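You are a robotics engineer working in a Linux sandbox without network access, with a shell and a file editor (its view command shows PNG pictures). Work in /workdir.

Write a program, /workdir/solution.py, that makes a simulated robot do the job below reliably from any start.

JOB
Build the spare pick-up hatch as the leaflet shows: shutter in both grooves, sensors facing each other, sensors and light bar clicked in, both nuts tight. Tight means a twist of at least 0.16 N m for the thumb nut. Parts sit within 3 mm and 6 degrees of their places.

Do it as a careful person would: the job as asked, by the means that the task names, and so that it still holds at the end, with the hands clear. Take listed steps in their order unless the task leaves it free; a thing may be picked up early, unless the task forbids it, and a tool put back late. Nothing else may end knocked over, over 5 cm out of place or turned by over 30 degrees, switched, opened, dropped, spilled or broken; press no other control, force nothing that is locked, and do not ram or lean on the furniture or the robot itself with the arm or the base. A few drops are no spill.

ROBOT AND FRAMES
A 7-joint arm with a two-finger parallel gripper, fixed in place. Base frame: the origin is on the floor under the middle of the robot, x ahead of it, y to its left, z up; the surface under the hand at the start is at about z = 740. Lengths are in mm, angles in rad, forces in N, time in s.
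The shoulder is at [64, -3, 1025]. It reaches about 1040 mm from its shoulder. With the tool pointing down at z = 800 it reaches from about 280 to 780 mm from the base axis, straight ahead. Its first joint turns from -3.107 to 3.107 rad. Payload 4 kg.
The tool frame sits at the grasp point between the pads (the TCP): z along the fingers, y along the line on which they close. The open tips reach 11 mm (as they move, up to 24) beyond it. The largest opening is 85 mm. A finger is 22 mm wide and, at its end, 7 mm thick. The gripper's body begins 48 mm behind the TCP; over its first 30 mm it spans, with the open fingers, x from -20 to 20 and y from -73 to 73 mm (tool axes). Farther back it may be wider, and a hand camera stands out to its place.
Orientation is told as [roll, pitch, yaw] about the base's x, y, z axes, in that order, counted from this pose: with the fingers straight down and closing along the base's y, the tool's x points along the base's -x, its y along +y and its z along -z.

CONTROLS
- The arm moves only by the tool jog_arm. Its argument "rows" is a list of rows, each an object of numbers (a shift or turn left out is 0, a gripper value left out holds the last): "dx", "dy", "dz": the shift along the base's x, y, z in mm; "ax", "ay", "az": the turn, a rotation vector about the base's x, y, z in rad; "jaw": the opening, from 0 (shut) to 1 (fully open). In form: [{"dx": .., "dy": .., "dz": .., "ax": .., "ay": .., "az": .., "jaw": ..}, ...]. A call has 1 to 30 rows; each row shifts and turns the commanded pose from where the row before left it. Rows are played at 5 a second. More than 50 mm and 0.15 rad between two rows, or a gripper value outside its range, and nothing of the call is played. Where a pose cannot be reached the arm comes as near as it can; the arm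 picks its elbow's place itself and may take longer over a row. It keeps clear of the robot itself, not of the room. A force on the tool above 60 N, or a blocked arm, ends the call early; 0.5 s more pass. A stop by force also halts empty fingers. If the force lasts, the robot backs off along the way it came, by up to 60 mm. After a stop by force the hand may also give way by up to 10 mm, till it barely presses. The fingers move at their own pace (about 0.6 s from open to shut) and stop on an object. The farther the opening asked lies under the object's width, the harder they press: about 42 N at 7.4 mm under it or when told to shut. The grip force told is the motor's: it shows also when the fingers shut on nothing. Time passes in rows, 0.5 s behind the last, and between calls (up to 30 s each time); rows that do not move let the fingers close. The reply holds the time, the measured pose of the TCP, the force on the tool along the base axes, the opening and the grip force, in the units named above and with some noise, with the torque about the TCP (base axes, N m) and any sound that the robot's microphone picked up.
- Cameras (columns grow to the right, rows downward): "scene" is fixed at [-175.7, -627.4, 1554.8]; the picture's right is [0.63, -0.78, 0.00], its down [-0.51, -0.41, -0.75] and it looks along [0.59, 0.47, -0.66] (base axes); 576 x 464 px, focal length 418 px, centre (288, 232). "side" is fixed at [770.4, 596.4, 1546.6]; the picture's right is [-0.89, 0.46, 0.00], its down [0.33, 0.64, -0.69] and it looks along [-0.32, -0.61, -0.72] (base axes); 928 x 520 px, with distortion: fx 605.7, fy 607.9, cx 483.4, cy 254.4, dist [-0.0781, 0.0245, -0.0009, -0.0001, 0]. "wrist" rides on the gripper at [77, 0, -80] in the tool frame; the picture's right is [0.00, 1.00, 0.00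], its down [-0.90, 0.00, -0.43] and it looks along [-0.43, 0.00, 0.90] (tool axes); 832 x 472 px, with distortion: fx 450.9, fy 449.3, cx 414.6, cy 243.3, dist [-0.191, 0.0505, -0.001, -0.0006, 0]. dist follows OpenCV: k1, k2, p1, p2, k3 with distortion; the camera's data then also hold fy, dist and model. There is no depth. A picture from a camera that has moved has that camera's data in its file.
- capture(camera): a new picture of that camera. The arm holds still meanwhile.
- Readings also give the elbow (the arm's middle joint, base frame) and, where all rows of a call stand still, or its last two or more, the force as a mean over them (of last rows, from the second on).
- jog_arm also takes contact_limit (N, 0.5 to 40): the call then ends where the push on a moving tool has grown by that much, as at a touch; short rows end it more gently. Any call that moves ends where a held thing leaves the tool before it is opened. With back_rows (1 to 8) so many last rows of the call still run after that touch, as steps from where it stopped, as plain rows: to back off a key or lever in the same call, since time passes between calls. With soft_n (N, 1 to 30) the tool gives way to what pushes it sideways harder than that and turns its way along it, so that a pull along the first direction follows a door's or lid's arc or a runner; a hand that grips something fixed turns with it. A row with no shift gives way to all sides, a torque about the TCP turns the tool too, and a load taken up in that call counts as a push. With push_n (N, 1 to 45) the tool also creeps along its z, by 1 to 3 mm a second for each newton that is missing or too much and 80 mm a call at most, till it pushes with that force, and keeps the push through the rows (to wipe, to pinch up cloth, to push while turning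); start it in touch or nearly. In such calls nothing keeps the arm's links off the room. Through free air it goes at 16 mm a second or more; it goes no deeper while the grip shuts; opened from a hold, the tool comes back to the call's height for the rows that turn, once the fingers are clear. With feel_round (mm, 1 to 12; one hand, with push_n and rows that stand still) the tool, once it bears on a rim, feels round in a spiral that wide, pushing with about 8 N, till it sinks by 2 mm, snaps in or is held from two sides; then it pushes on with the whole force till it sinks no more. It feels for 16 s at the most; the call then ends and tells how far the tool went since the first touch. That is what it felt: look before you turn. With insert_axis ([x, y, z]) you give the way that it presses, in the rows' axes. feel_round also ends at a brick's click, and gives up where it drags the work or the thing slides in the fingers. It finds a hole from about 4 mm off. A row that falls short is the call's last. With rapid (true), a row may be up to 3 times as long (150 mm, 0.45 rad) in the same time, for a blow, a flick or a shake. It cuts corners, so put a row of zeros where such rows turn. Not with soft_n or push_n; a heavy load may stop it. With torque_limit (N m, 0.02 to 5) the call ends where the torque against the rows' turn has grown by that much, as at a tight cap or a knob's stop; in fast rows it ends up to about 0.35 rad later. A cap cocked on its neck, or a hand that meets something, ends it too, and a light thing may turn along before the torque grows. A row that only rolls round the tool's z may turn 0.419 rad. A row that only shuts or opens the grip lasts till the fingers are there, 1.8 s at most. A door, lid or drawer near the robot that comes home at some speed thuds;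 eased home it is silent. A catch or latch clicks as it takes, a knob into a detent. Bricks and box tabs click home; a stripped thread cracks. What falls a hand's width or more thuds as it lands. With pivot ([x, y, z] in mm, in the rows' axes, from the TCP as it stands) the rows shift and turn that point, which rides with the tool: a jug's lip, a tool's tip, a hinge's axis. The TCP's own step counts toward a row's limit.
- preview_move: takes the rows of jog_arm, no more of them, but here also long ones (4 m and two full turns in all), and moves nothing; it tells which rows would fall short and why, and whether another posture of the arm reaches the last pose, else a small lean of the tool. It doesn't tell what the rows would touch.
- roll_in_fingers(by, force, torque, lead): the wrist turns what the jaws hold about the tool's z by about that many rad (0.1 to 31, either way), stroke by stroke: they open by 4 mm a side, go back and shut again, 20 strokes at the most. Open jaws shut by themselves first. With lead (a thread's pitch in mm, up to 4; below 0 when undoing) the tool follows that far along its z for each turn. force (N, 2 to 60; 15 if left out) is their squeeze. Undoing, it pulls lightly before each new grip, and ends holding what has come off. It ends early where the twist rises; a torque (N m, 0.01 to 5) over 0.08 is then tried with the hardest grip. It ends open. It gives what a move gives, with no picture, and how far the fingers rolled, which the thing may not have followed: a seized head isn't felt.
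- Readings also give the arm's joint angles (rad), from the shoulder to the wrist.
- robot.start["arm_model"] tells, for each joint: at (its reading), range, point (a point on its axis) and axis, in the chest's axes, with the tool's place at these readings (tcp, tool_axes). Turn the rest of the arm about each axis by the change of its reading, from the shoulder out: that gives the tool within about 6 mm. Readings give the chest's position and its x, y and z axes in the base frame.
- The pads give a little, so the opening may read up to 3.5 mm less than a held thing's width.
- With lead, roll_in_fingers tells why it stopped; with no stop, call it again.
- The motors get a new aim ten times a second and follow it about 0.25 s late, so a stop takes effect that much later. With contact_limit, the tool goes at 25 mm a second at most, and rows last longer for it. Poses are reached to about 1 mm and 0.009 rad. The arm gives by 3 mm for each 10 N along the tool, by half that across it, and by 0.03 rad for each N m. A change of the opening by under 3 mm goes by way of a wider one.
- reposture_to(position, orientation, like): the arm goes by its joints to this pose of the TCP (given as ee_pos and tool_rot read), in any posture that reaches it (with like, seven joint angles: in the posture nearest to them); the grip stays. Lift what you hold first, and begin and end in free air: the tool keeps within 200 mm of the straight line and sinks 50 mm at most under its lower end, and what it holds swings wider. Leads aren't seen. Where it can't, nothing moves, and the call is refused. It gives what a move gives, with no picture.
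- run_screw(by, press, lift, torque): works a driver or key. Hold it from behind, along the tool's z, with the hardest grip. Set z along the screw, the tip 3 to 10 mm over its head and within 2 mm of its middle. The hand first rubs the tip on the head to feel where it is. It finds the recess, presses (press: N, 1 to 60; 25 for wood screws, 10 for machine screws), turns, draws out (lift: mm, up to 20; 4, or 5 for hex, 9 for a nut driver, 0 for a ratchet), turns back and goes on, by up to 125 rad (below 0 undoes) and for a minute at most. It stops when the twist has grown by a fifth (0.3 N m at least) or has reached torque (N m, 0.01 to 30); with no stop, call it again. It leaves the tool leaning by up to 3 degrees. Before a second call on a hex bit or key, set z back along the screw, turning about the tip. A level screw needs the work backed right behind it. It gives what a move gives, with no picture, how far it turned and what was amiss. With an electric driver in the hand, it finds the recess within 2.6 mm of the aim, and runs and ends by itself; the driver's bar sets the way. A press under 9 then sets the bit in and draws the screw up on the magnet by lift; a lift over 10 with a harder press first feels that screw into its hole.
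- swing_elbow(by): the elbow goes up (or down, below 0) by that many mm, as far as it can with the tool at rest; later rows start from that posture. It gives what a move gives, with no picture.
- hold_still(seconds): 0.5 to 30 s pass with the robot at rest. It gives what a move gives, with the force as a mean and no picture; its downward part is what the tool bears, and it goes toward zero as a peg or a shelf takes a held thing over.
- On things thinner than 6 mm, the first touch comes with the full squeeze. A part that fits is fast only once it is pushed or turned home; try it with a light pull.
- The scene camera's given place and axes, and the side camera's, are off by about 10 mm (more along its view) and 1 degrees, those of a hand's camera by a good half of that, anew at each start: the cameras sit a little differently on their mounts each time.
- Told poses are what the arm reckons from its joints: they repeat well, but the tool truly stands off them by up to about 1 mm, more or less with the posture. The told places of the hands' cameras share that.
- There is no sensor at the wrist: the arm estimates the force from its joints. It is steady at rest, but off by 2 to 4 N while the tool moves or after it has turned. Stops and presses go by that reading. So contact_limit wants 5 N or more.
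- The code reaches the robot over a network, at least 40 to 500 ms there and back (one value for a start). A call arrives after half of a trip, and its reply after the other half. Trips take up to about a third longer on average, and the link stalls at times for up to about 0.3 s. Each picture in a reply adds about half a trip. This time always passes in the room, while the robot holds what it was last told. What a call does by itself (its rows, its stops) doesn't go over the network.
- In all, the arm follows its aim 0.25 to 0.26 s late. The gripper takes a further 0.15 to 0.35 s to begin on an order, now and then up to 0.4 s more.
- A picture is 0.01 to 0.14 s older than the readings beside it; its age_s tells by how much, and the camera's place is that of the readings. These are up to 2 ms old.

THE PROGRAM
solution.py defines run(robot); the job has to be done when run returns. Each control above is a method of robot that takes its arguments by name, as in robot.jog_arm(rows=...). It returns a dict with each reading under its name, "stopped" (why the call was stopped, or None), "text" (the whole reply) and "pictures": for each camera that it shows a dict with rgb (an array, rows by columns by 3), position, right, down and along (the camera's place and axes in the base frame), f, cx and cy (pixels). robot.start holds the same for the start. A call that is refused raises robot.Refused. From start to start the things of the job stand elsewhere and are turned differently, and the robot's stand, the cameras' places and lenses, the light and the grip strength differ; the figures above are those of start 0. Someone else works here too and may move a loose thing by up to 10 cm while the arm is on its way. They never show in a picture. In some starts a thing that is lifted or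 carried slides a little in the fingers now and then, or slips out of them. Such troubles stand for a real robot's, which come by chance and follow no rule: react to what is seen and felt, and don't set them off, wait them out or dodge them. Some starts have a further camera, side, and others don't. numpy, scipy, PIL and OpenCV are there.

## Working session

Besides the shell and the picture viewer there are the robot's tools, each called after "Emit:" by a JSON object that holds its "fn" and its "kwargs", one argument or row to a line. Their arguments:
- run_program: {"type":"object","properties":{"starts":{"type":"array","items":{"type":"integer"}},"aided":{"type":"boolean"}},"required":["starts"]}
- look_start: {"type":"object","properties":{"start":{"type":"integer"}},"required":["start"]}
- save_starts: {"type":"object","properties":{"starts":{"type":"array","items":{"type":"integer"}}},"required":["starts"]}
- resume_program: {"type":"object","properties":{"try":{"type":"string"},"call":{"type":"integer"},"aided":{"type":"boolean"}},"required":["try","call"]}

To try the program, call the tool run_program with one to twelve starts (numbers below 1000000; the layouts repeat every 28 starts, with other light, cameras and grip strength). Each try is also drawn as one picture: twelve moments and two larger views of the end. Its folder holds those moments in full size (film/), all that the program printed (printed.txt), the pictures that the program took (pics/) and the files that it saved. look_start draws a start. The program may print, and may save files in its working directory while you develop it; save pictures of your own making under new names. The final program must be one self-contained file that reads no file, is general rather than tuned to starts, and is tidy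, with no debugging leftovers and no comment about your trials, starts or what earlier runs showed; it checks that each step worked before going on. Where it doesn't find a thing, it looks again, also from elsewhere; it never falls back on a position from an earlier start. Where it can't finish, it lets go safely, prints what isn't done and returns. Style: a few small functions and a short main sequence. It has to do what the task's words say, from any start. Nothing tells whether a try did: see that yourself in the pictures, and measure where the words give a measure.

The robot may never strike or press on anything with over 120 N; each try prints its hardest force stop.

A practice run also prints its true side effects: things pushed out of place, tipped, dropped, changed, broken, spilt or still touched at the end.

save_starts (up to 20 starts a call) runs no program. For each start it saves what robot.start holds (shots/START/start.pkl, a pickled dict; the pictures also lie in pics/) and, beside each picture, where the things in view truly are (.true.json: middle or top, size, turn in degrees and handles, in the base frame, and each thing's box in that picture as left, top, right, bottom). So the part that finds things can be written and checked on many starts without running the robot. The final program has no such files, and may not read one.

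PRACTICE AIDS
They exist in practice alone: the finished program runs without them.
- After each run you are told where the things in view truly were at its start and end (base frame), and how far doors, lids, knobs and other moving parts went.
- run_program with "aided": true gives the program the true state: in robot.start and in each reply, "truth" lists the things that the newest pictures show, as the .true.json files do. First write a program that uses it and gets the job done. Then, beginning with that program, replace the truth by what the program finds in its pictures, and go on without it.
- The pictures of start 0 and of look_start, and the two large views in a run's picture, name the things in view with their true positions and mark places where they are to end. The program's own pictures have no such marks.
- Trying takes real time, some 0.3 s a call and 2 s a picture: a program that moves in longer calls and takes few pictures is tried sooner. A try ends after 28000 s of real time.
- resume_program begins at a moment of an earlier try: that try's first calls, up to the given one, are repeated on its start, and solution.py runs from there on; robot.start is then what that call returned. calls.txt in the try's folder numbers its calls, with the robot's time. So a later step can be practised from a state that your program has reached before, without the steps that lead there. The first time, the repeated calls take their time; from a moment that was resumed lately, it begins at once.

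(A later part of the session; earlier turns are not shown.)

```bash
cd /workdir && cat solution.py | sed -n 1,620p
```

```text
"""Builds the spare pick-up hatch in the leaflet's order.

Parts are found by matching edge models to pictures of the wrist camera, which is
first calibrated on the sill and the fingers. Lengths are in mm, angles in rad.
A pose is a 4 x 4 matrix; a part's origin lies in the middle of its foot.
"""
import re
from contextlib import suppress
from copy import copy
from functools import lru_cache
from itertools import islice, product
from random import Random

import cv2
import numpy as np
from numpy.linalg import inv, norm
from scipy.spatial import ConvexHull, cKDTree
from scipy.spatial.transform import Rotation

PI = np.pi


class Stuck(Exception):
    """The job cannot go on."""


class Failed(Stuck):
    """A step went wrong and may be tried again. Where a thing is named, it is not where it was thought to be."""

    def __init__(self, message, thing=None):
        super().__init__(message)
        self.thing = thing


# ---------------------------------------------------------------- geometry

def pose(shift=(0, 0, 0), turn=(0, 0, 0)):
    matrix = np.eye(4)
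    matrix[:3, :3] = Rotation.from_rotvec(turn).as_matrix()
    matrix[:3, 3] = shift
    return matrix


def flat(x=0, y=0, z=0, yaw=0):
    return pose((x, y, z), (0, 0, yaw))


def raised(matrix, height):
    return flat(z=height) @ matrix


def turned(matrix, turn):
    """The pose turned about its own origin by a rotation vector in base axes."""
    result = pose(turn=turn) @ matrix
    result[:3, 3] = matrix[:3, 3]
    return result


def apply(matrix, points):
    return np.asarray(points, float) @ matrix[:3, :3].T + matrix[:3, 3]


def carried(matrix, edges):
    """Edge samples (a point and its tangent in each row), moved by the pose."""
    return np.c_[apply(matrix, edges[:, :3]), edges[:, 3:] @ matrix[:3, :3].T]


def step_between(a, b):
    """Shift and rotation vector, in base axes, that lead from pose a to pose b."""
    return np.r_[b[:3, 3] - a[:3, 3], Rotation.from_matrix(b[:3, :3] @ a[:3, :3].T).as_rotvec()]


def levelled(matrix, height):
    return flat(*matrix[:2, 3], height, np.arctan2(matrix[1, 0], matrix[0, 0]))


def wrap(angle):
    return (angle + PI) % (2 * PI) - PI


def box(x, y, z0, z1, at=(0, 0)):
    """Lowest and highest corner of a box with the half sizes x and y."""
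    return [(at[0] - x, at[1] - y, z0), (at[0] + x, at[1] + y, z1)]


def walls(x, y, thick, z0, z1, at=(0, 0)):
    """Four boxes round an opening with the half sizes x and y."""
    half = thick / 2
    return [b for s in (-1, 1) for b in (
        box(x + thick, half, z0, z1, (at[0], at[1] + s * (y + half))),
        box(half, y, z0, z1, (at[0] + s * (x + half), at[1])))]


def line(a, b, step=1.5):
    a, b = np.array(a, float), np.array(b, float)
    count = max(1, round(norm(b - a) / step))
    share = (np.arange(count)[:, None] + 0.5) / count
    return np.c_[a + share * (b - a), np.tile((b - a) / norm(b - a), (count, 1))]


def ring(x, y, z, radius):
    a = np.linspace(0, 2 * PI, int(12 + 4 * radius), endpoint=False)
    return np.c_[x + radius * np.cos(a), y + radius * np.sin(a), z + 0 * a, -np.sin(a), np.cos(a), 0 * a]


def box_edges(boxes, step):
    ends = list(product((0, 1), repeat=3))
    pairs = [(a, b) for a in ends for b in ends if a < b and np.abs(np.subtract(a, b)).sum() == 1]
    return np.vstack([line(c[a, (0, 1, 2)], c[b, (0, 1, 2)], step) for c in boxes for a, b in pairs])


def depth_outside(points, boxes):
    """Distance of each point from the nearest box, below zero inside of one."""
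    gap = np.maximum(boxes[:, 0] - points[:, None], points[:, None] - boxes[:, 1])
    return (norm(np.maximum(gap, 0), axis=2) + np.minimum(gap.max(axis=2), 0)).min(axis=1)


def first_hit(starts, rays, boxes):
    """After how many of its lengths each ray enters one of the boxes."""
    a, b = ((boxes[:, i] - starts[..., None, :]) / (rays[:, None] + 1e-9) for i in (0, 1))
    enter, leave = np.minimum(a, b).max(axis=2), np.maximum(a, b).min(axis=2)
    return np.where((leave > enter) & (leave > 0), enter, np.inf).min(axis=1, initial=np.inf)


def hidden(points, eye, boxes):
    """Which points lie behind one of the boxes, seen from the eye."""
    return first_hit(points, eye - points, boxes) < 1


def box_faces(low, high):
    """A frame on each face of the box, the foot's first: z points inward, x along the face's longer side."""
    faces = []
    for up in np.vstack([np.eye(3)[::-1], -np.eye(3)]):
        ahead = np.eye(3)[np.argmax((high - low) * (up == 0))]
        faces.append(np.eye(4))
        faces[-1][:3] = np.c_[ahead, np.cross(up, ahead), up, (low + high - up * (high - low)) / 2]
    return faces


class Shape:
    """A solid of boxes and upright posts (x, y, radius, z0, z1), with marks drawn on it.

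    Rough boxes only bound the thing: their edges are not looked for in pictures. The first `clear` boxes hide nothing.
    """

    def __init__(self, boxes=(), posts=(), marks=(), rough=(), clear=0, bevel=0.3, step=2.0):
        self.posts, self.clear = posts, clear
        plain = np.array(boxes, float).reshape(-1, 2, 3)
        self.boxes = np.array([*plain, *rough, *(box(r, r, z0, z1, (x, y)) for x, y, r, z0, z1 in posts)], float)
        cores = [box(0.7 * r, 0.7 * r, z0, z1 - 1, (x, y)) for x, y, r, z0, z1 in posts]
        self.cover = np.array([*(plain + np.array([[1], [-1]]) * (bevel + 0.1)), *cores], float).reshape(-1, 2, 3)
        self.skin = box_edges(self.boxes, 4.0)[:, :3]
        self.low, self.high = self.boxes[:, 0].min(axis=0), self.boxes[:, 1].max(axis=0)
        ridges, self.creases = self.corners(plain, bevel, step) if len(plain) else (np.zeros((0, 6)),) * 2
        self.edges, self.faces = np.vstack([ridges, *marks]), box_faces(self.low, self.high)

    @staticmethod
    def corners(boxes, bevel, step):
        """The convex edges, drawn in by their bevel, and the concave ones."""
        edges = box_edges(boxes, step)
        u, v = np.roll(edges[:, 3:], 1, axis=1), np.roll(edges[:, 3:], 2, axis=1)
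        sides = np.array([a * u + b * v for a, b in product((-1, 1), repeat=2)])
        solid = np.array([depth_outside(edges[:, :3] + 0.02 * side, boxes) < 0 for side in sides])
        ridges = edges.copy()
        ridges[:, :3] += bevel * (sides * solid[..., None]).sum(axis=0)
        return ridges[solid.sum(axis=0) == 1], edges[solid.sum(axis=0) == 3]

    def size(self, frame):
        """Length, width and height along the axes of a frame that is square to the shape's own."""
        return (self.high - self.low)[np.abs(frame[:3, :3]).argmax(axis=0)]

    def joined(self, other, seat, at):
        """This shape with another one built into a seat that is square to its axes, in which it is seen at that pose."""
        both = copy(self)
        both.boxes = np.vstack([self.boxes, np.sort(apply(seat, other.boxes), axis=1)])
        both.cover = np.vstack([self.cover, np.sort(apply(seat, other.cover), axis=1) + (at - seat)[:3, 3]])
        both.edges = np.vstack([self.edges, carried(at, other.edges)])
        both.creases = np.vstack([self.creases, carried(at, other.creases)])
        both.skin = np.vstack([self.skin, apply(seat, other.skin)])
        both.low, both.high = both.skin.min(axis=0), both.skin.max(axis=0)
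        return both

    def outline(self, eye):
        """The edges together with the posts' flanks as the eye sees them."""
        edges = [self.edges]
        for x, y, radius, z0, z1 in self.posts:
            aside = np.array([eye[1] - y, x - eye[0]])
            for dx, dy in np.outer((radius, -radius), aside / norm(aside)):
                edges.append(line((x + dx, y + dy, z0 + 2), (x + dx, y + dy, z1 - 2), 2.0))
        return np.vstack(edges)


class Thing:
    """A shape at a pose; its home is where it was first seen. It is askew if it lies on other things."""

    def __init__(self, shape, at, kind=None, askew=False):
        self.shape, self.pose, self.home, self.kind, self.askew = shape, at, at, kind, askew

    @property
    def footing(self):
        """The frame of the face on which it lies."""
        return max(self.shape.faces, key=lambda face: (self.pose @ face)[2, 2])

    @property
    def upright(self):
        return self.footing is self.shape.faces[0]

    @property
    def skin(self):
        return apply(self.pose, self.shape.skin)

    @property
    def lowest(self):
        return self.skin[:, 2].min()


def distance(a, b, enough=40.0):
    """Room between two things, up to `enough`; below zero where they overlap."""
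    for one, other in ((a, b), (b, a)):
        points = apply(inv(other.pose) @ one.pose, one.shape.skin)
        points = points[((points > other.shape.low - enough) & (points < other.shape.high + enough)).all(axis=1)]
        if len(points):
            enough = min(enough, depth_outside(points, other.shape.boxes).min())
    return enough


# ---------------------------------------------------------------- parts and hand

def tip_reach(gap):
    """How far the fingertips reach beyond the TCP at this opening."""
    return np.sqrt(57.7 ** 2 - (gap / 2 - 5.1) ** 2) - 33.0


def finger_boxes(gap, margin=0.0):
    tip, half = tip_reach(gap), gap / 2
    boxes = [b for s in (-1, 1) for b in (
        box(11, 3.75, tip - 38, tip, (0, s * (half + 3.75))),
        box(8, 7.5, tip - 38, tip - 7, (0, s * (half + 7.5))),
        box(15, 16, tip - 62, tip - 36, (0, s * (half + 16))))]
    return np.array(boxes) + np.array([[-margin], [margin]])


@lru_cache(maxsize=None)
def hand_shape(gap):
    """Fingers, their links, the gripper's body, the camera and the wrist, in the tool's frame."""
    links = [box(14, 14, -50, tip_reach(gap) - 52, (0, s * (gap / 4 + 33))) for s in (-1, 1)]
    body = [box(20, max(63, gap / 2 + 31), -95, -48), box(38, 42, -250, -95), box(50, 55, -360, -250),
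            box(13, 16, -120, -84, (-42, 0)), box(19, 16, -118, -83, (79, 0)), box(13, 6, -128, -104, (49, 0)),
            box(25, 50, -168, -138, (55, 0))]
    return Shape(rough=[*finger_boxes(gap), *links, *body])


def hand_at(tool, gap):
    return Thing(hand_shape(round(gap)), tool)


def pad_edges():
    """Edges of the fully open pads, in the tool's frame."""
    return np.vstack([line((x0, s * y0, z0), (x1, s * y1, z1)) for s in (-1, 1) for x0, y0, z0, x1, y1, z1 in (
        (-11.08, 42.6, -17, -11.08, 42.6, 4), (-5, 42.6, 11, 5, 42.6, 11), (10, 44, 8.87, 10, 48.5, 8.87),
        (11, 44.03, -24, 11, 44.03, 4), (11, 49.1, -24, 11, 49.1, 4), (11, 44.6, -26.6, 11, 48.6, -26.6))])


PLATE, BAY_Y, ROD_X, ROD_Y, ROD_TOP = 12.0, -18.0, 143.0, 65.0, 197.0
SIDES = (-1, 1)
PEGS = [(s * 92, BAY_Y + t * 35) for s in SIDES for t in SIDES]
SILL = Shape(
    [box(158, 85, 0, PLATE), *walls(61.1, 29, 3.35, PLATE, 15.8, (0, BAY_Y)),
     *(b for s in SIDES for b in walls(11.2, 9.2, 4.1, PLATE, 18.9, (s * 130, BAY_Y))),
     *(box(11.2, 1.8, PLATE, 20, (s * 140.8, ROD_Y + t * 15.1)) for s in SIDES for t in SIDES)],
    posts=[(x, y, 2.9, PLATE, 23) for x, y in PEGS] + [(s * ROD_X, ROD_Y, 2.9, PLATE, ROD_TOP) for s in SIDES],
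    marks=[ring(x, y, 23, 1.75) for x, y in PEGS] + [ring(s * ROD_X, ROD_Y, ROD_TOP, 1.9) for s in SIDES], step=2.5)
GRID = Shape([box(60, 3, 0, 12, (0, s * 25)) for s in SIDES] + [box(2.7, 22, 8, 12, (11.46 * i, 0)) for i in range(-5, 6)])
RAIL = Shape([box(50, 8, 0, 15)], marks=[ring(s * 35, 0, 15, 3.7) for s in SIDES], step=1.5)
ARROW = [(7.8, 0, 32), (-6.3, 5, 32), (-6.3, -5, 32)]
SENSOR = Shape([box(11, 9, 0, 32)], marks=[line(ARROW[i], ARROW[i - 1], 1.0)[1:-1] for i in range(3)], step=1.0)
GUIDE = Shape([box(8.5, 12, 0, 160, (-4.5, 0))] + [box(4.5, 4.5, 0, 160, (8.5, s * 7.5)) for s in SIDES],
              marks=[ring(-3, 0, 160, 3.7)], step=1.5)
PANE = Shape([box(135, 2, 0, 150), box(120, 5, 138, 152)], clear=1)
HEAD = Shape([box(155, 13, 0, 18), *walls(91, 8, 3.5, 18, 23)],
             marks=[ring(s * ROD_X, 0, z, 3.7) for s in SIDES for z in (0, 18)])
NUT = Shape(posts=[(0, 0, 11.9, 0, 12)], marks=[ring(0, 0, 12, 11.2), ring(0, 0, 12, 3.7)])
LIGHT = Shape([box(90, 7, 0, 9), box(86.5, 6.1, 9, 16.2)], marks=[line((s * 87, -4, 9.2), (s * 87, 4, 9.2)) for s in SIDES])
PINS = [(s * 44.6, -27.7) for s in SIDES]
BOARD = Shape([box(125, 55, 0, 12)], step=3.0,
              rough=[box(3, 3, 12, 39, pin) for pin in PINS] + [box(18, 8, 12, 40, (s * 93, 33)) for s in SIDES])
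SHEET = pose((0, -96.5, 0), (1.1, 0, 0))
LEAFLET = Shape(rough=[box(210, 96.5 - 5.6 * i, 22.1 * i, 22.1 * (i + 1), (0, 5.6 * i)) for i in range(12)],
                marks=[line(*apply(SHEET, [(u0, w0, 0), (u1, w1, 0)]), 3.0) for u0, w0, u1, w1 in (
                    (-210, 2.5, 210, 2.5), (-200, 100, 200, 100), (62, 13, 190, 13), (62, 84, 190, 84),
                    (-210, 2.5, -210, 200), (210, 2.5, 210, 200), (62, 13, 62, 84), (190, 13, 190, 84))])


class Kind:
    """A kind of thing: how it is told apart, where it is gripped, where it belongs and how it goes in.

    tint: a colour channel, and whether it stands out on the thing's top. sure: the share of its edges that must be seen.
    foot: height of what it stands on at first. tips: height of the fingertips over its foot.
    entry: its height over the seat where it first meets its counterpart. slack: the height at which it counts as in.
    feels: whether it may be felt into its place. flips: whether it is the same upside down.
    seats: for each piece, the poses in the sill's frame that are equally right.
    """

    def __init__(self, name, shape, tips=0, entry=0, seats=(), **traits):
        self.name, self.shape, self.tips, self.entry, self.seats = name, shape, tips, entry, seats
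        self.tint, self.sure, self.foot, self.turns = None, 0.6, 0, (0, PI)
        self.slack, self.feels, self.clicks, self.flips = min(0.55 * entry, 5), True, False, False
        self.is_long = shape in (PANE, HEAD, LIGHT)
        vars(self).update(traits)

    def sample(self):
        return Thing(self.shape, None, self)


def either_way(x, y, z, yaw=0):
    return [flat(x, y, z, yaw), flat(x, y, z, yaw + PI)]


TABLE, FLOOR, EIGHTHS = 740.0, 12.6, np.arange(8) * PI / 4
BASE = Kind('sill', SILL)
PAPER = Kind('leaflet', LEAFLET, sure=0.8)
HOLDER = Kind('parts board', BOARD)
PEG = Kind('peg', Shape([box(3, 3, 0, 11)]), 2.5, turns=(PI / 2, -PI / 2))
GUIDES = Kind('door guide', GUIDE, 130, 185, [[flat(s * 140, ROD_Y, FLOOR, (s > 0) * PI)] for s in SIDES],
              foot=12, turns=EIGHTHS[::2], flips=True)
SHUTTER = Kind('shutter', PANE, 132, 160, [either_way(0, ROD_Y, FLOOR)], foot=12, slack=9, feels=False)
NUTS = Kind('thumb nut', NUT, 2.5, 7, [[flat(s * ROD_X, ROD_Y, FLOOR + 178, a) for a in EIGHTHS] for s in SIDES],
            turns=EIGHTHS, slack=10, feels=False, flips=True)
PARTS = [
    Kind('bay grid', GRID, 5.5, 4, [either_way(0, BAY_Y, FLOOR)]),
    Kind('cup rail', RAIL, 4, 11, [either_way(s * 92, BAY_Y, FLOOR, PI / 2) for s in SIDES], flips=True),
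    Kind('sender', SENSOR, 12, 7, [[flat(-130, BAY_Y, FLOOR)]], tint=(0, True), clicks=True),
    Kind('receiver', SENSOR, 12, 7, [[flat(130, BAY_Y, FLOOR, PI)]], tint=(0, False), clicks=True),
< truncated lines 334-357 >
...ure['rgb']), (0, 0), 0.6)
        self.grain = float(np.median(norm(self.image[:, 2:] - self.image[:, :-2], axis=2))) + 0.5

    @property
    def camera(self):
        return self.tool @ View.mount

    def lens(self, points):
        """Pixels of points that are given in the camera's axes."""
        depth = np.maximum(points[..., 2], 1.0)
        x, y = points[..., 0] / depth, points[..., 1] / depth
        k1, k2, p1, p2, k3 = self.dist
        r = x * x + y * y
        gain = 1 + r * (k1 + r * (k2 + r * k3))
        bent = np.stack([x * gain + 2 * p1 * x * y + p2 * (r + 2 * x * x),
                         y * gain + 2 * p2 * x * y + p1 * (r + 2 * y * y)], axis=-1)
        return np.clip(bent * self.focal + self.centre, -9999, 9999)

    def pixels(self, points):
        return self.lens(apply(inv(self.camera), points))

    def rays(self, pixels):
        """Directions through the pixels, in the base's axes."""
        plain = cv2.undistortPoints(((pixels - self.centre) / self.focal)[:, None], np.eye(3), self.dist)[:, 0]
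        return np.c_[plain, np.ones(len(plain))] @ self.camera[:3, :3].T

    def shows(self, pixels, margin=5):
        size = np.array(self.image.shape[1::-1])
        return ((pixels > margin) & (pixels < size - 1 - margin)).all(axis=-1)

    def sample(self, pixels):
        pixels = np.float32(pixels)
        return cv2.remap(self.image, pixels[..., 0], pixels[..., 1], cv2.INTER_LINEAR, borderMode=cv2.BORDER_REPLICATE)

    def trace(self, at, edges):
        """Pixels and pixel normals of the edges of a thing at the given pose."""
        to_camera = inv(self.camera) @ at
        pixels = self.lens(apply(to_camera, edges[:, :3]))
        along = self.lens(apply(to_camera, edges[:, :3] + 0.1 * edges[:, 3:])) - pixels
        return pixels, along[:, ::-1] * (1, -1) / (norm(along, axis=1, keepdims=True) + 1e-9)

    def unhidden(self, at, points, others):
        """Which points of a thing lie in the picture, behind neither the fingers nor other things."""
        points = apply(at, points)
        free = self.shows(self.pixels(points))
        screens = [(other.pose, other.shape.boxes[other.shape.clear:]) for other in others]
        for frame, boxes in [(self.tool, finger_boxes(self.gap, 0.7)), *screens]:
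            back = inv(frame)
            free[free] = ~hidden(apply(back, points[free]), apply(back, self.camera[:3, 3]), boxes)
        return free

    def clear_edges(self, thing, others, aloft=False, single=True):
        """The thing's edges that are in sight, not end-on and, if single, have no second edge close beside them."""
        shape, eye = thing.shape, apply(inv(thing.pose), self.camera[:3, 3])
        outline = shape.outline(eye)
        edges = np.vstack([outline, shape.creases])
        height = edges[:, :3] @ thing.pose[2, :3]
        usable = (np.arange(len(edges)) < len(outline)) & (aloft | (height > height.min() + 1))
        seen = self.unhidden(thing.pose, edges[:, :3], others) & ~hidden(edges[:, :3], eye, shape.cover)
        seen &= norm(np.cross(edges[:, 3:], edges[:, :3] - eye), axis=1) > 0.17 * norm(edges[:, :3] - eye, axis=1)
        edges, usable = edges[seen], usable[seen]
        pixels, normals = self.trace(thing.pose, edges)
        i, j = cKDTree(pixels.reshape(-1, 2)).query_pairs(7, output_type='ndarray').T
        apart = np.abs(((pixels[i] - pixels[j]) * normals[i]).sum(axis=1))
        twins = (np.abs((normals[i] * normals[j]).sum(axis=1)) > 0.97) & (apart > 1.0) & (apart < 3.0) & single
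        usable[i[twins]] = usable[j[twins]] = False
        return edges[usable]

    def steps(self, pixels, normals, reach):
        """The step in colour at every half pixel within reach along the normals, in units of the grain."""
        ticks = np.arange(-reach - 0.5, reach + 0.6, 0.5)
        across = pixels[:, None] + ticks[:, None] * normals[:, None]
        along = (normals[:, ::-1] * (1, -1))[:, None]
        profile = np.mean([self.sample(across + k * along) for k in (-2, -1, 0, 1, 2)], axis=0)
        return norm(profile[:, 2:] - profile[:, :-2], axis=2) / self.grain

    def nearest_edges(self, pixels, normals, reach):
        """Offset along the normal to the best step in colour near each pixel, and trust in it."""
        if not len(pixels):
            return np.zeros(0), np.zeros(0)
        slope, ticks = self.steps(pixels, normals, reach + 0.5), np.arange(-reach, reach + 0.1, 0.5)
        left, middle, right = slope[:, :-2], slope[:, 1:-1], slope[:, 2:]
        merit = np.sqrt(middle) * np.exp(-0.5 * (ticks / reach) ** 2) * ((middle >= left) & (middle >= right))
        best = np.arange(len(pixels)), merit.argmax(axis=1)
        shift = (left - right)[best] / np.minimum((left + right - 2 * middle)[best], -1e-6)
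        trust = np.clip(middle[best] - 0.7, 0, 1) * (merit[best] > 0)
        return ticks[best[1]] + 0.25 * np.clip(shift, -1, 1), trust

    def sharp_edges(self):
        """Pixels and normals of the sharp edges in the whole picture."""
        soft = cv2.GaussianBlur(self.image, (0, 0), 0.8) * 4 / self.grain
        gx, gy = cv2.Sobel(soft, -1, 1, 0), cv2.Sobel(soft, -1, 0, 1)
        rows, columns = np.nonzero(cv2.Canny(np.int16(gx), np.int16(gy), 16, 32, L2gradient=True))
        angles = np.arctan2(*(cv2.blur(a.sum(axis=2), (5, 5))[rows, columns] for a in (2 * gx * gy, gx * gx - gy * gy))) / 2
        thinned = np.nonzero((rows + columns) % 3 == 0)[0][:30000]
        pixels, normals = np.c_[columns, rows][thinned], np.c_[np.cos(angles), np.sin(angles)][thinned]
        pixels = pixels + self.nearest_edges(pixels, normals, 1)[0][:, None] * normals
        slope = self.steps(pixels, normals, 3)
        flanks = np.sort([slope[:, :6].min(axis=1), slope[:, 7:].min(axis=1)], axis=0)
        sharp = (slope[:, 6] > 1.7) & (flanks < np.outer((0.5, 0.7), slope[:, 6])).all(axis=0)
        return pixels[sharp], normals[sharp]


class Match:
    """Edges of a model paired with the edges that one view shows near them."""

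    def __init__(self, view, at, edges, reach):
        self.view, self.points, self.lengthwise = view, edges[:, :3], np.abs(edges[:, 3]) > 0.7
        pixels, self.normals = view.trace(at, edges)
        offset, self.trust = view.nearest_edges(pixels, self.normals, reach)
        self.found, self.scale = pixels + offset[:, None] * self.normals, max(0.5, reach / 4)

    def misses(self, local):
        return ((self.view.lens(local) - self.found) * self.normals).sum(axis=1)

    def equations(self, at):
        """Weighted misses, with their slopes by the thing's and by the camera's six freedoms."""
        to_camera = inv(self.view.camera) @ at
        local = apply(to_camera, self.points)
        miss = self.misses(local)
        slope = np.stack([(self.misses(local + 0.01 * axis) - miss) / 0.01 for axis in np.eye(3)], axis=1)
        own = slope @ to_camera[:3, :3]
        weight = 0.5 * np.sqrt(self.trust / (1 + (miss / self.scale) ** 2))[:, None]
        return (weight[:, 0] * miss, weight * np.c_[own, np.cross(self.points, own)],
                -weight * np.c_[slope, np.cross(local, slope)])

    def hits(self, at):
        miss = self.misses(apply(inv(self.view.camera) @ at, self.points))
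        return self.trust * (np.abs(miss) < 1.2)


def balanced(lengthwise):
    """Weights that give a long thing's few cross edges their say."""
    weights = np.where(lengthwise, lengthwise.sum(), (~lengthwise).sum()) ** -0.6
    return weights / max(weights.sum(), 1e-9)


def least_step(misses, slopes, gone, spread):
    """Gauss-Newton step under a prior with the given spread, of which `gone` is used up."""
    stiff = 1 / np.maximum(spread, 1e-7) ** 2
    return -np.linalg.solve(slopes.T @ slopes + np.diag(stiff), slopes.T @ misses + stiff * gone)


def fit(thing, views, spread, others=(), reaches=(6, 4, 2, 2), pivot=None):
    """Moves the thing onto its edges in the views; returns the share of its edges that were met.

    The spread tells how far it may be off: in its footing's frame or, if it is held aloft, in the pivot's.
    """
    gone, frame = np.zeros(6), thing.footing if pivot is None else pivot
    for reach in reaches:
        at = thing.pose @ frame
        matches = [Match(v, at, carried(inv(frame), v.clear_edges(thing, others, pivot is not None)), reach) for v in views]
        for _ in range(3):
            misses, slopes, _ = map(np.concatenate, zip(*(m.equations(at) for m in matches)))
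            step = least_step(misses, slopes, gone, np.array(spread))
            at, gone = at @ pose(step[:3], step[3:]), gone + step
        thing.pose = at @ inv(frame)
    hits = np.concatenate([m.hits(at) for m in matches])
    weights = balanced(np.concatenate([m.lengthwise for m in matches]))
    return hits @ weights * min(1, len(hits) / 25)


def scan(thing, view, spans, others, pivot=None):
    """Tries all shifts and turns within the spans, and moves the thing to where the most edges are met."""
    frame = thing.footing if pivot is None else pivot
    at, edges = thing.pose @ frame, carried(inv(frame), view.clear_edges(thing, others, pivot is not None, False))
    if len(edges) < 10 or not np.any(spans):
        return
    edges, ways = edges[::len(edges) // 250 + 1], np.diag(spans)[np.nonzero(spans)]
    pixels, normals = view.trace(at, edges)
    moves = np.array([((view.trace(at @ pose(way[:3] / 50, way[3:] / 50), edges)[0] - pixels) * normals).sum(axis=1) * 50
                      for way in ways], np.float32)
    counts = np.clip(np.percentile(np.abs(moves), 90, axis=1) / 1.2, 2, 22).astype(int)
    shares = np.float32(list(product(*(np.linspace(-1, 1, 2 * count + 1) for count in counts))))
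    reach = np.ceil(np.abs(moves).sum(axis=0).max())
    slope = view.steps(pixels, normals, reach + 3)
    sharp = np.maximum(slope[:, 6:-6] - (slope[:, :-12] + slope[:, 12:]) / 2, 0)
    met = np.float32(sharp / (sharp + 1.5))[np.arange(len(edges)), np.int32(2 * (shares @ moves + reach) + 0.5)]
    step = shares[np.argmax(met @ balanced(np.abs(edges[:, 3]) > 0.7) - 0.04 * norm(shares, axis=1) ** 0.5)] @ ways
    thing.pose = at @ pose(step[:3], step[3:]) @ inv(frame)


def as_seen(thing, view, others):
    """The thing's shape, marked with the sharp edges that the view shows on it."""
    pixels, normals = view.sharp_edges()
    eye, axes = apply(inv(thing.pose), view.camera[:3, 3]), thing.pose[:3, :3]
    rays = view.rays(pixels) @ axes
    along = view.rays(pixels + normals[:, ::-1] * (1, -1)) @ axes - rays
    depth = first_hit(eye, rays, thing.shape.boxes + [[-0.4], [0.4]])
    edges = np.c_[eye + rays * depth[:, None], along / norm(along, axis=1, keepdims=True)][np.isfinite(depth)]
    return Shape(rough=thing.shape.boxes, marks=[edges[view.unhidden(thing.pose, edges[:, :3], others)]])


def track(gripped, hold, view, others, pinch):
    """A part's pose in the hand: as last seen, unless a slide or a swivel since the grip fits clearly better."""
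    slide, swivel = np.array([[0, 0, 9, 0, 0, 0], [2, 0, 9, 0, 0.12, 0]])
    bite, guesses = 2 * apply(inv(pinch), gripped.shape.skin)[:, 2].max(), []
    far = [(0.22, gripped.pose @ pose(-drop * pinch[:3, 2]), swivel) for drop in np.arange(14, bite, 12)]
    for doubt, start, spans in [(0, hold, 0 * slide), (0.1, gripped.pose, slide), (0.2, gripped.pose, swivel), *far]:
        seen = Thing(gripped.shape, view.tool @ start)
        scan(seen, view, spans, others, pinch)
        support = fit(seen, [view], spans / 9 + (0.1, 0.1, 0.3, 0.001, 0.002, 0.001), others, (2, 2), pinch)
        guesses.append((support - doubt, inv(view.tool) @ seen.pose))
    return max(guesses, key=lambda guess: guess[0])[1]


def match_pads(views):
    """First guess of the camera's mount, from where the open pads lie in the mean of the pictures."""
    edges, view = pad_edges(), views[0]
    grey = cv2.GaussianBlur(np.mean([view.image for view in views], axis=(0, 3)), (0, 0), 1.5)
    slope = np.dstack([cv2.Sobel(grey, -1, 1, 0), cv2.Sobel(grey, -1, 0, 1)])
    normals, weights = view.trace(view.tool, edges)[1], balanced(np.abs(edges[:, 5]) > 0.7)
    shifts, found = np.mgrid[-14:14.1:0.7, -14:14.1:0.7, :1].reshape(3, -1).T, []
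    for depth, roll in product(np.arange(-22, 22.5, 1.3), (-0.02, 0, 0.02)):
        mount = TOLD_MOUNT @ flat(0, 0, depth, roll)
        at = np.float32(view.lens(apply(inv(mount), edges[:, :3]) - shifts[:, None]))
        across = (cv2.remap(slope, at[..., 0], at[..., 1], cv2.INTER_LINEAR) * normals).sum(axis=2)
        score = np.sqrt(np.abs(across)) @ weights / (view.shows(at, 0) @ weights + 0.3)
        found.append((score.max(), mount @ pose(shifts[score.argmax()])))
    return max(found, key=lambda guess: guess[0])[1]


def calibrate(views, sill=None, reaches=(5, 3, 2, 2)):
    """Fits the camera's mount to the open pads and, if given, to the sill as seen from all views."""
    count = 12 + 6 * len(views)
    spread = np.r_[[6] * 3, [0.01] * 3, [10, 10, 5, 0.002, 0.002, 0.1], ([0.4] * 3 + [0.001] * 3) * len(views)]
    gone = np.zeros(count)
    for reach in reaches:
        shown = views[0].shows(views[0].trace(views[0].tool, pad_edges())[0])
        pads = [Match(v, v.tool, pad_edges()[shown], reach) for v in views]
        sills = [Match(v, sill.pose, v.clear_edges(sill, ()), reach) for v in views if sill]
        for _ in range(3):
            misses, slopes = [], []
            for match in pads:
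                miss, _, by_camera = match.equations(match.view.tool)
                misses.append(miss)
                slopes.append(np.pad(by_camera, ((0, 0), (0, count - 6))))
            for i, match in enumerate(sills):
                own = slice(12 + 6 * i, 18 + 6 * i)
                miss, by_sill, by_camera = match.equations(sill.pose @ pose(*np.split(gone[own], 2)))
                misses.append(0.6 * miss)
                slopes.append(0.6 * np.pad(np.c_[by_camera, by_sill], ((0, 0), (0, count - 12))))
                slopes[-1][:, own] = 0.6 * by_sill
            step = least_step(np.concatenate(misses), np.vstack(slopes), gone, spread)
            View.mount, gone = View.mount @ pose(step[:3], step[3:6]), gone + step
            if sill:
                sill.pose = sill.pose @ pose(step[6:9], step[9:12])


# ---------------------------------------------------------------- search

CELL = 1.5
ON_TABLE = np.array([5, 5, 0.3, 0.001, 0.001, 0.1])
IN_CLIPS = np.array([3, 2, 0.5, 0.02, 0.002, 0.02])
ANYHOW = np.array([5, 5, 4, 0.06, 0.06, 0.1])


def open_mask(view, known):
    """A picture that is 0 on the fingers and along the edges of the known things, and 1 elsewhere."""
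    mask = np.ones(view.image.shape[:2], np.float32)
    for low, high in hand_shape(round(view.gap)).boxes[:8]:
        corners = view.pixels(apply(view.tool, list(product(*zip(low - 2, high + 2)))))
        cv2.fillConvexPoly(mask, cv2.convexHull(np.int32(corners)), 0)
    for thing in known:
```

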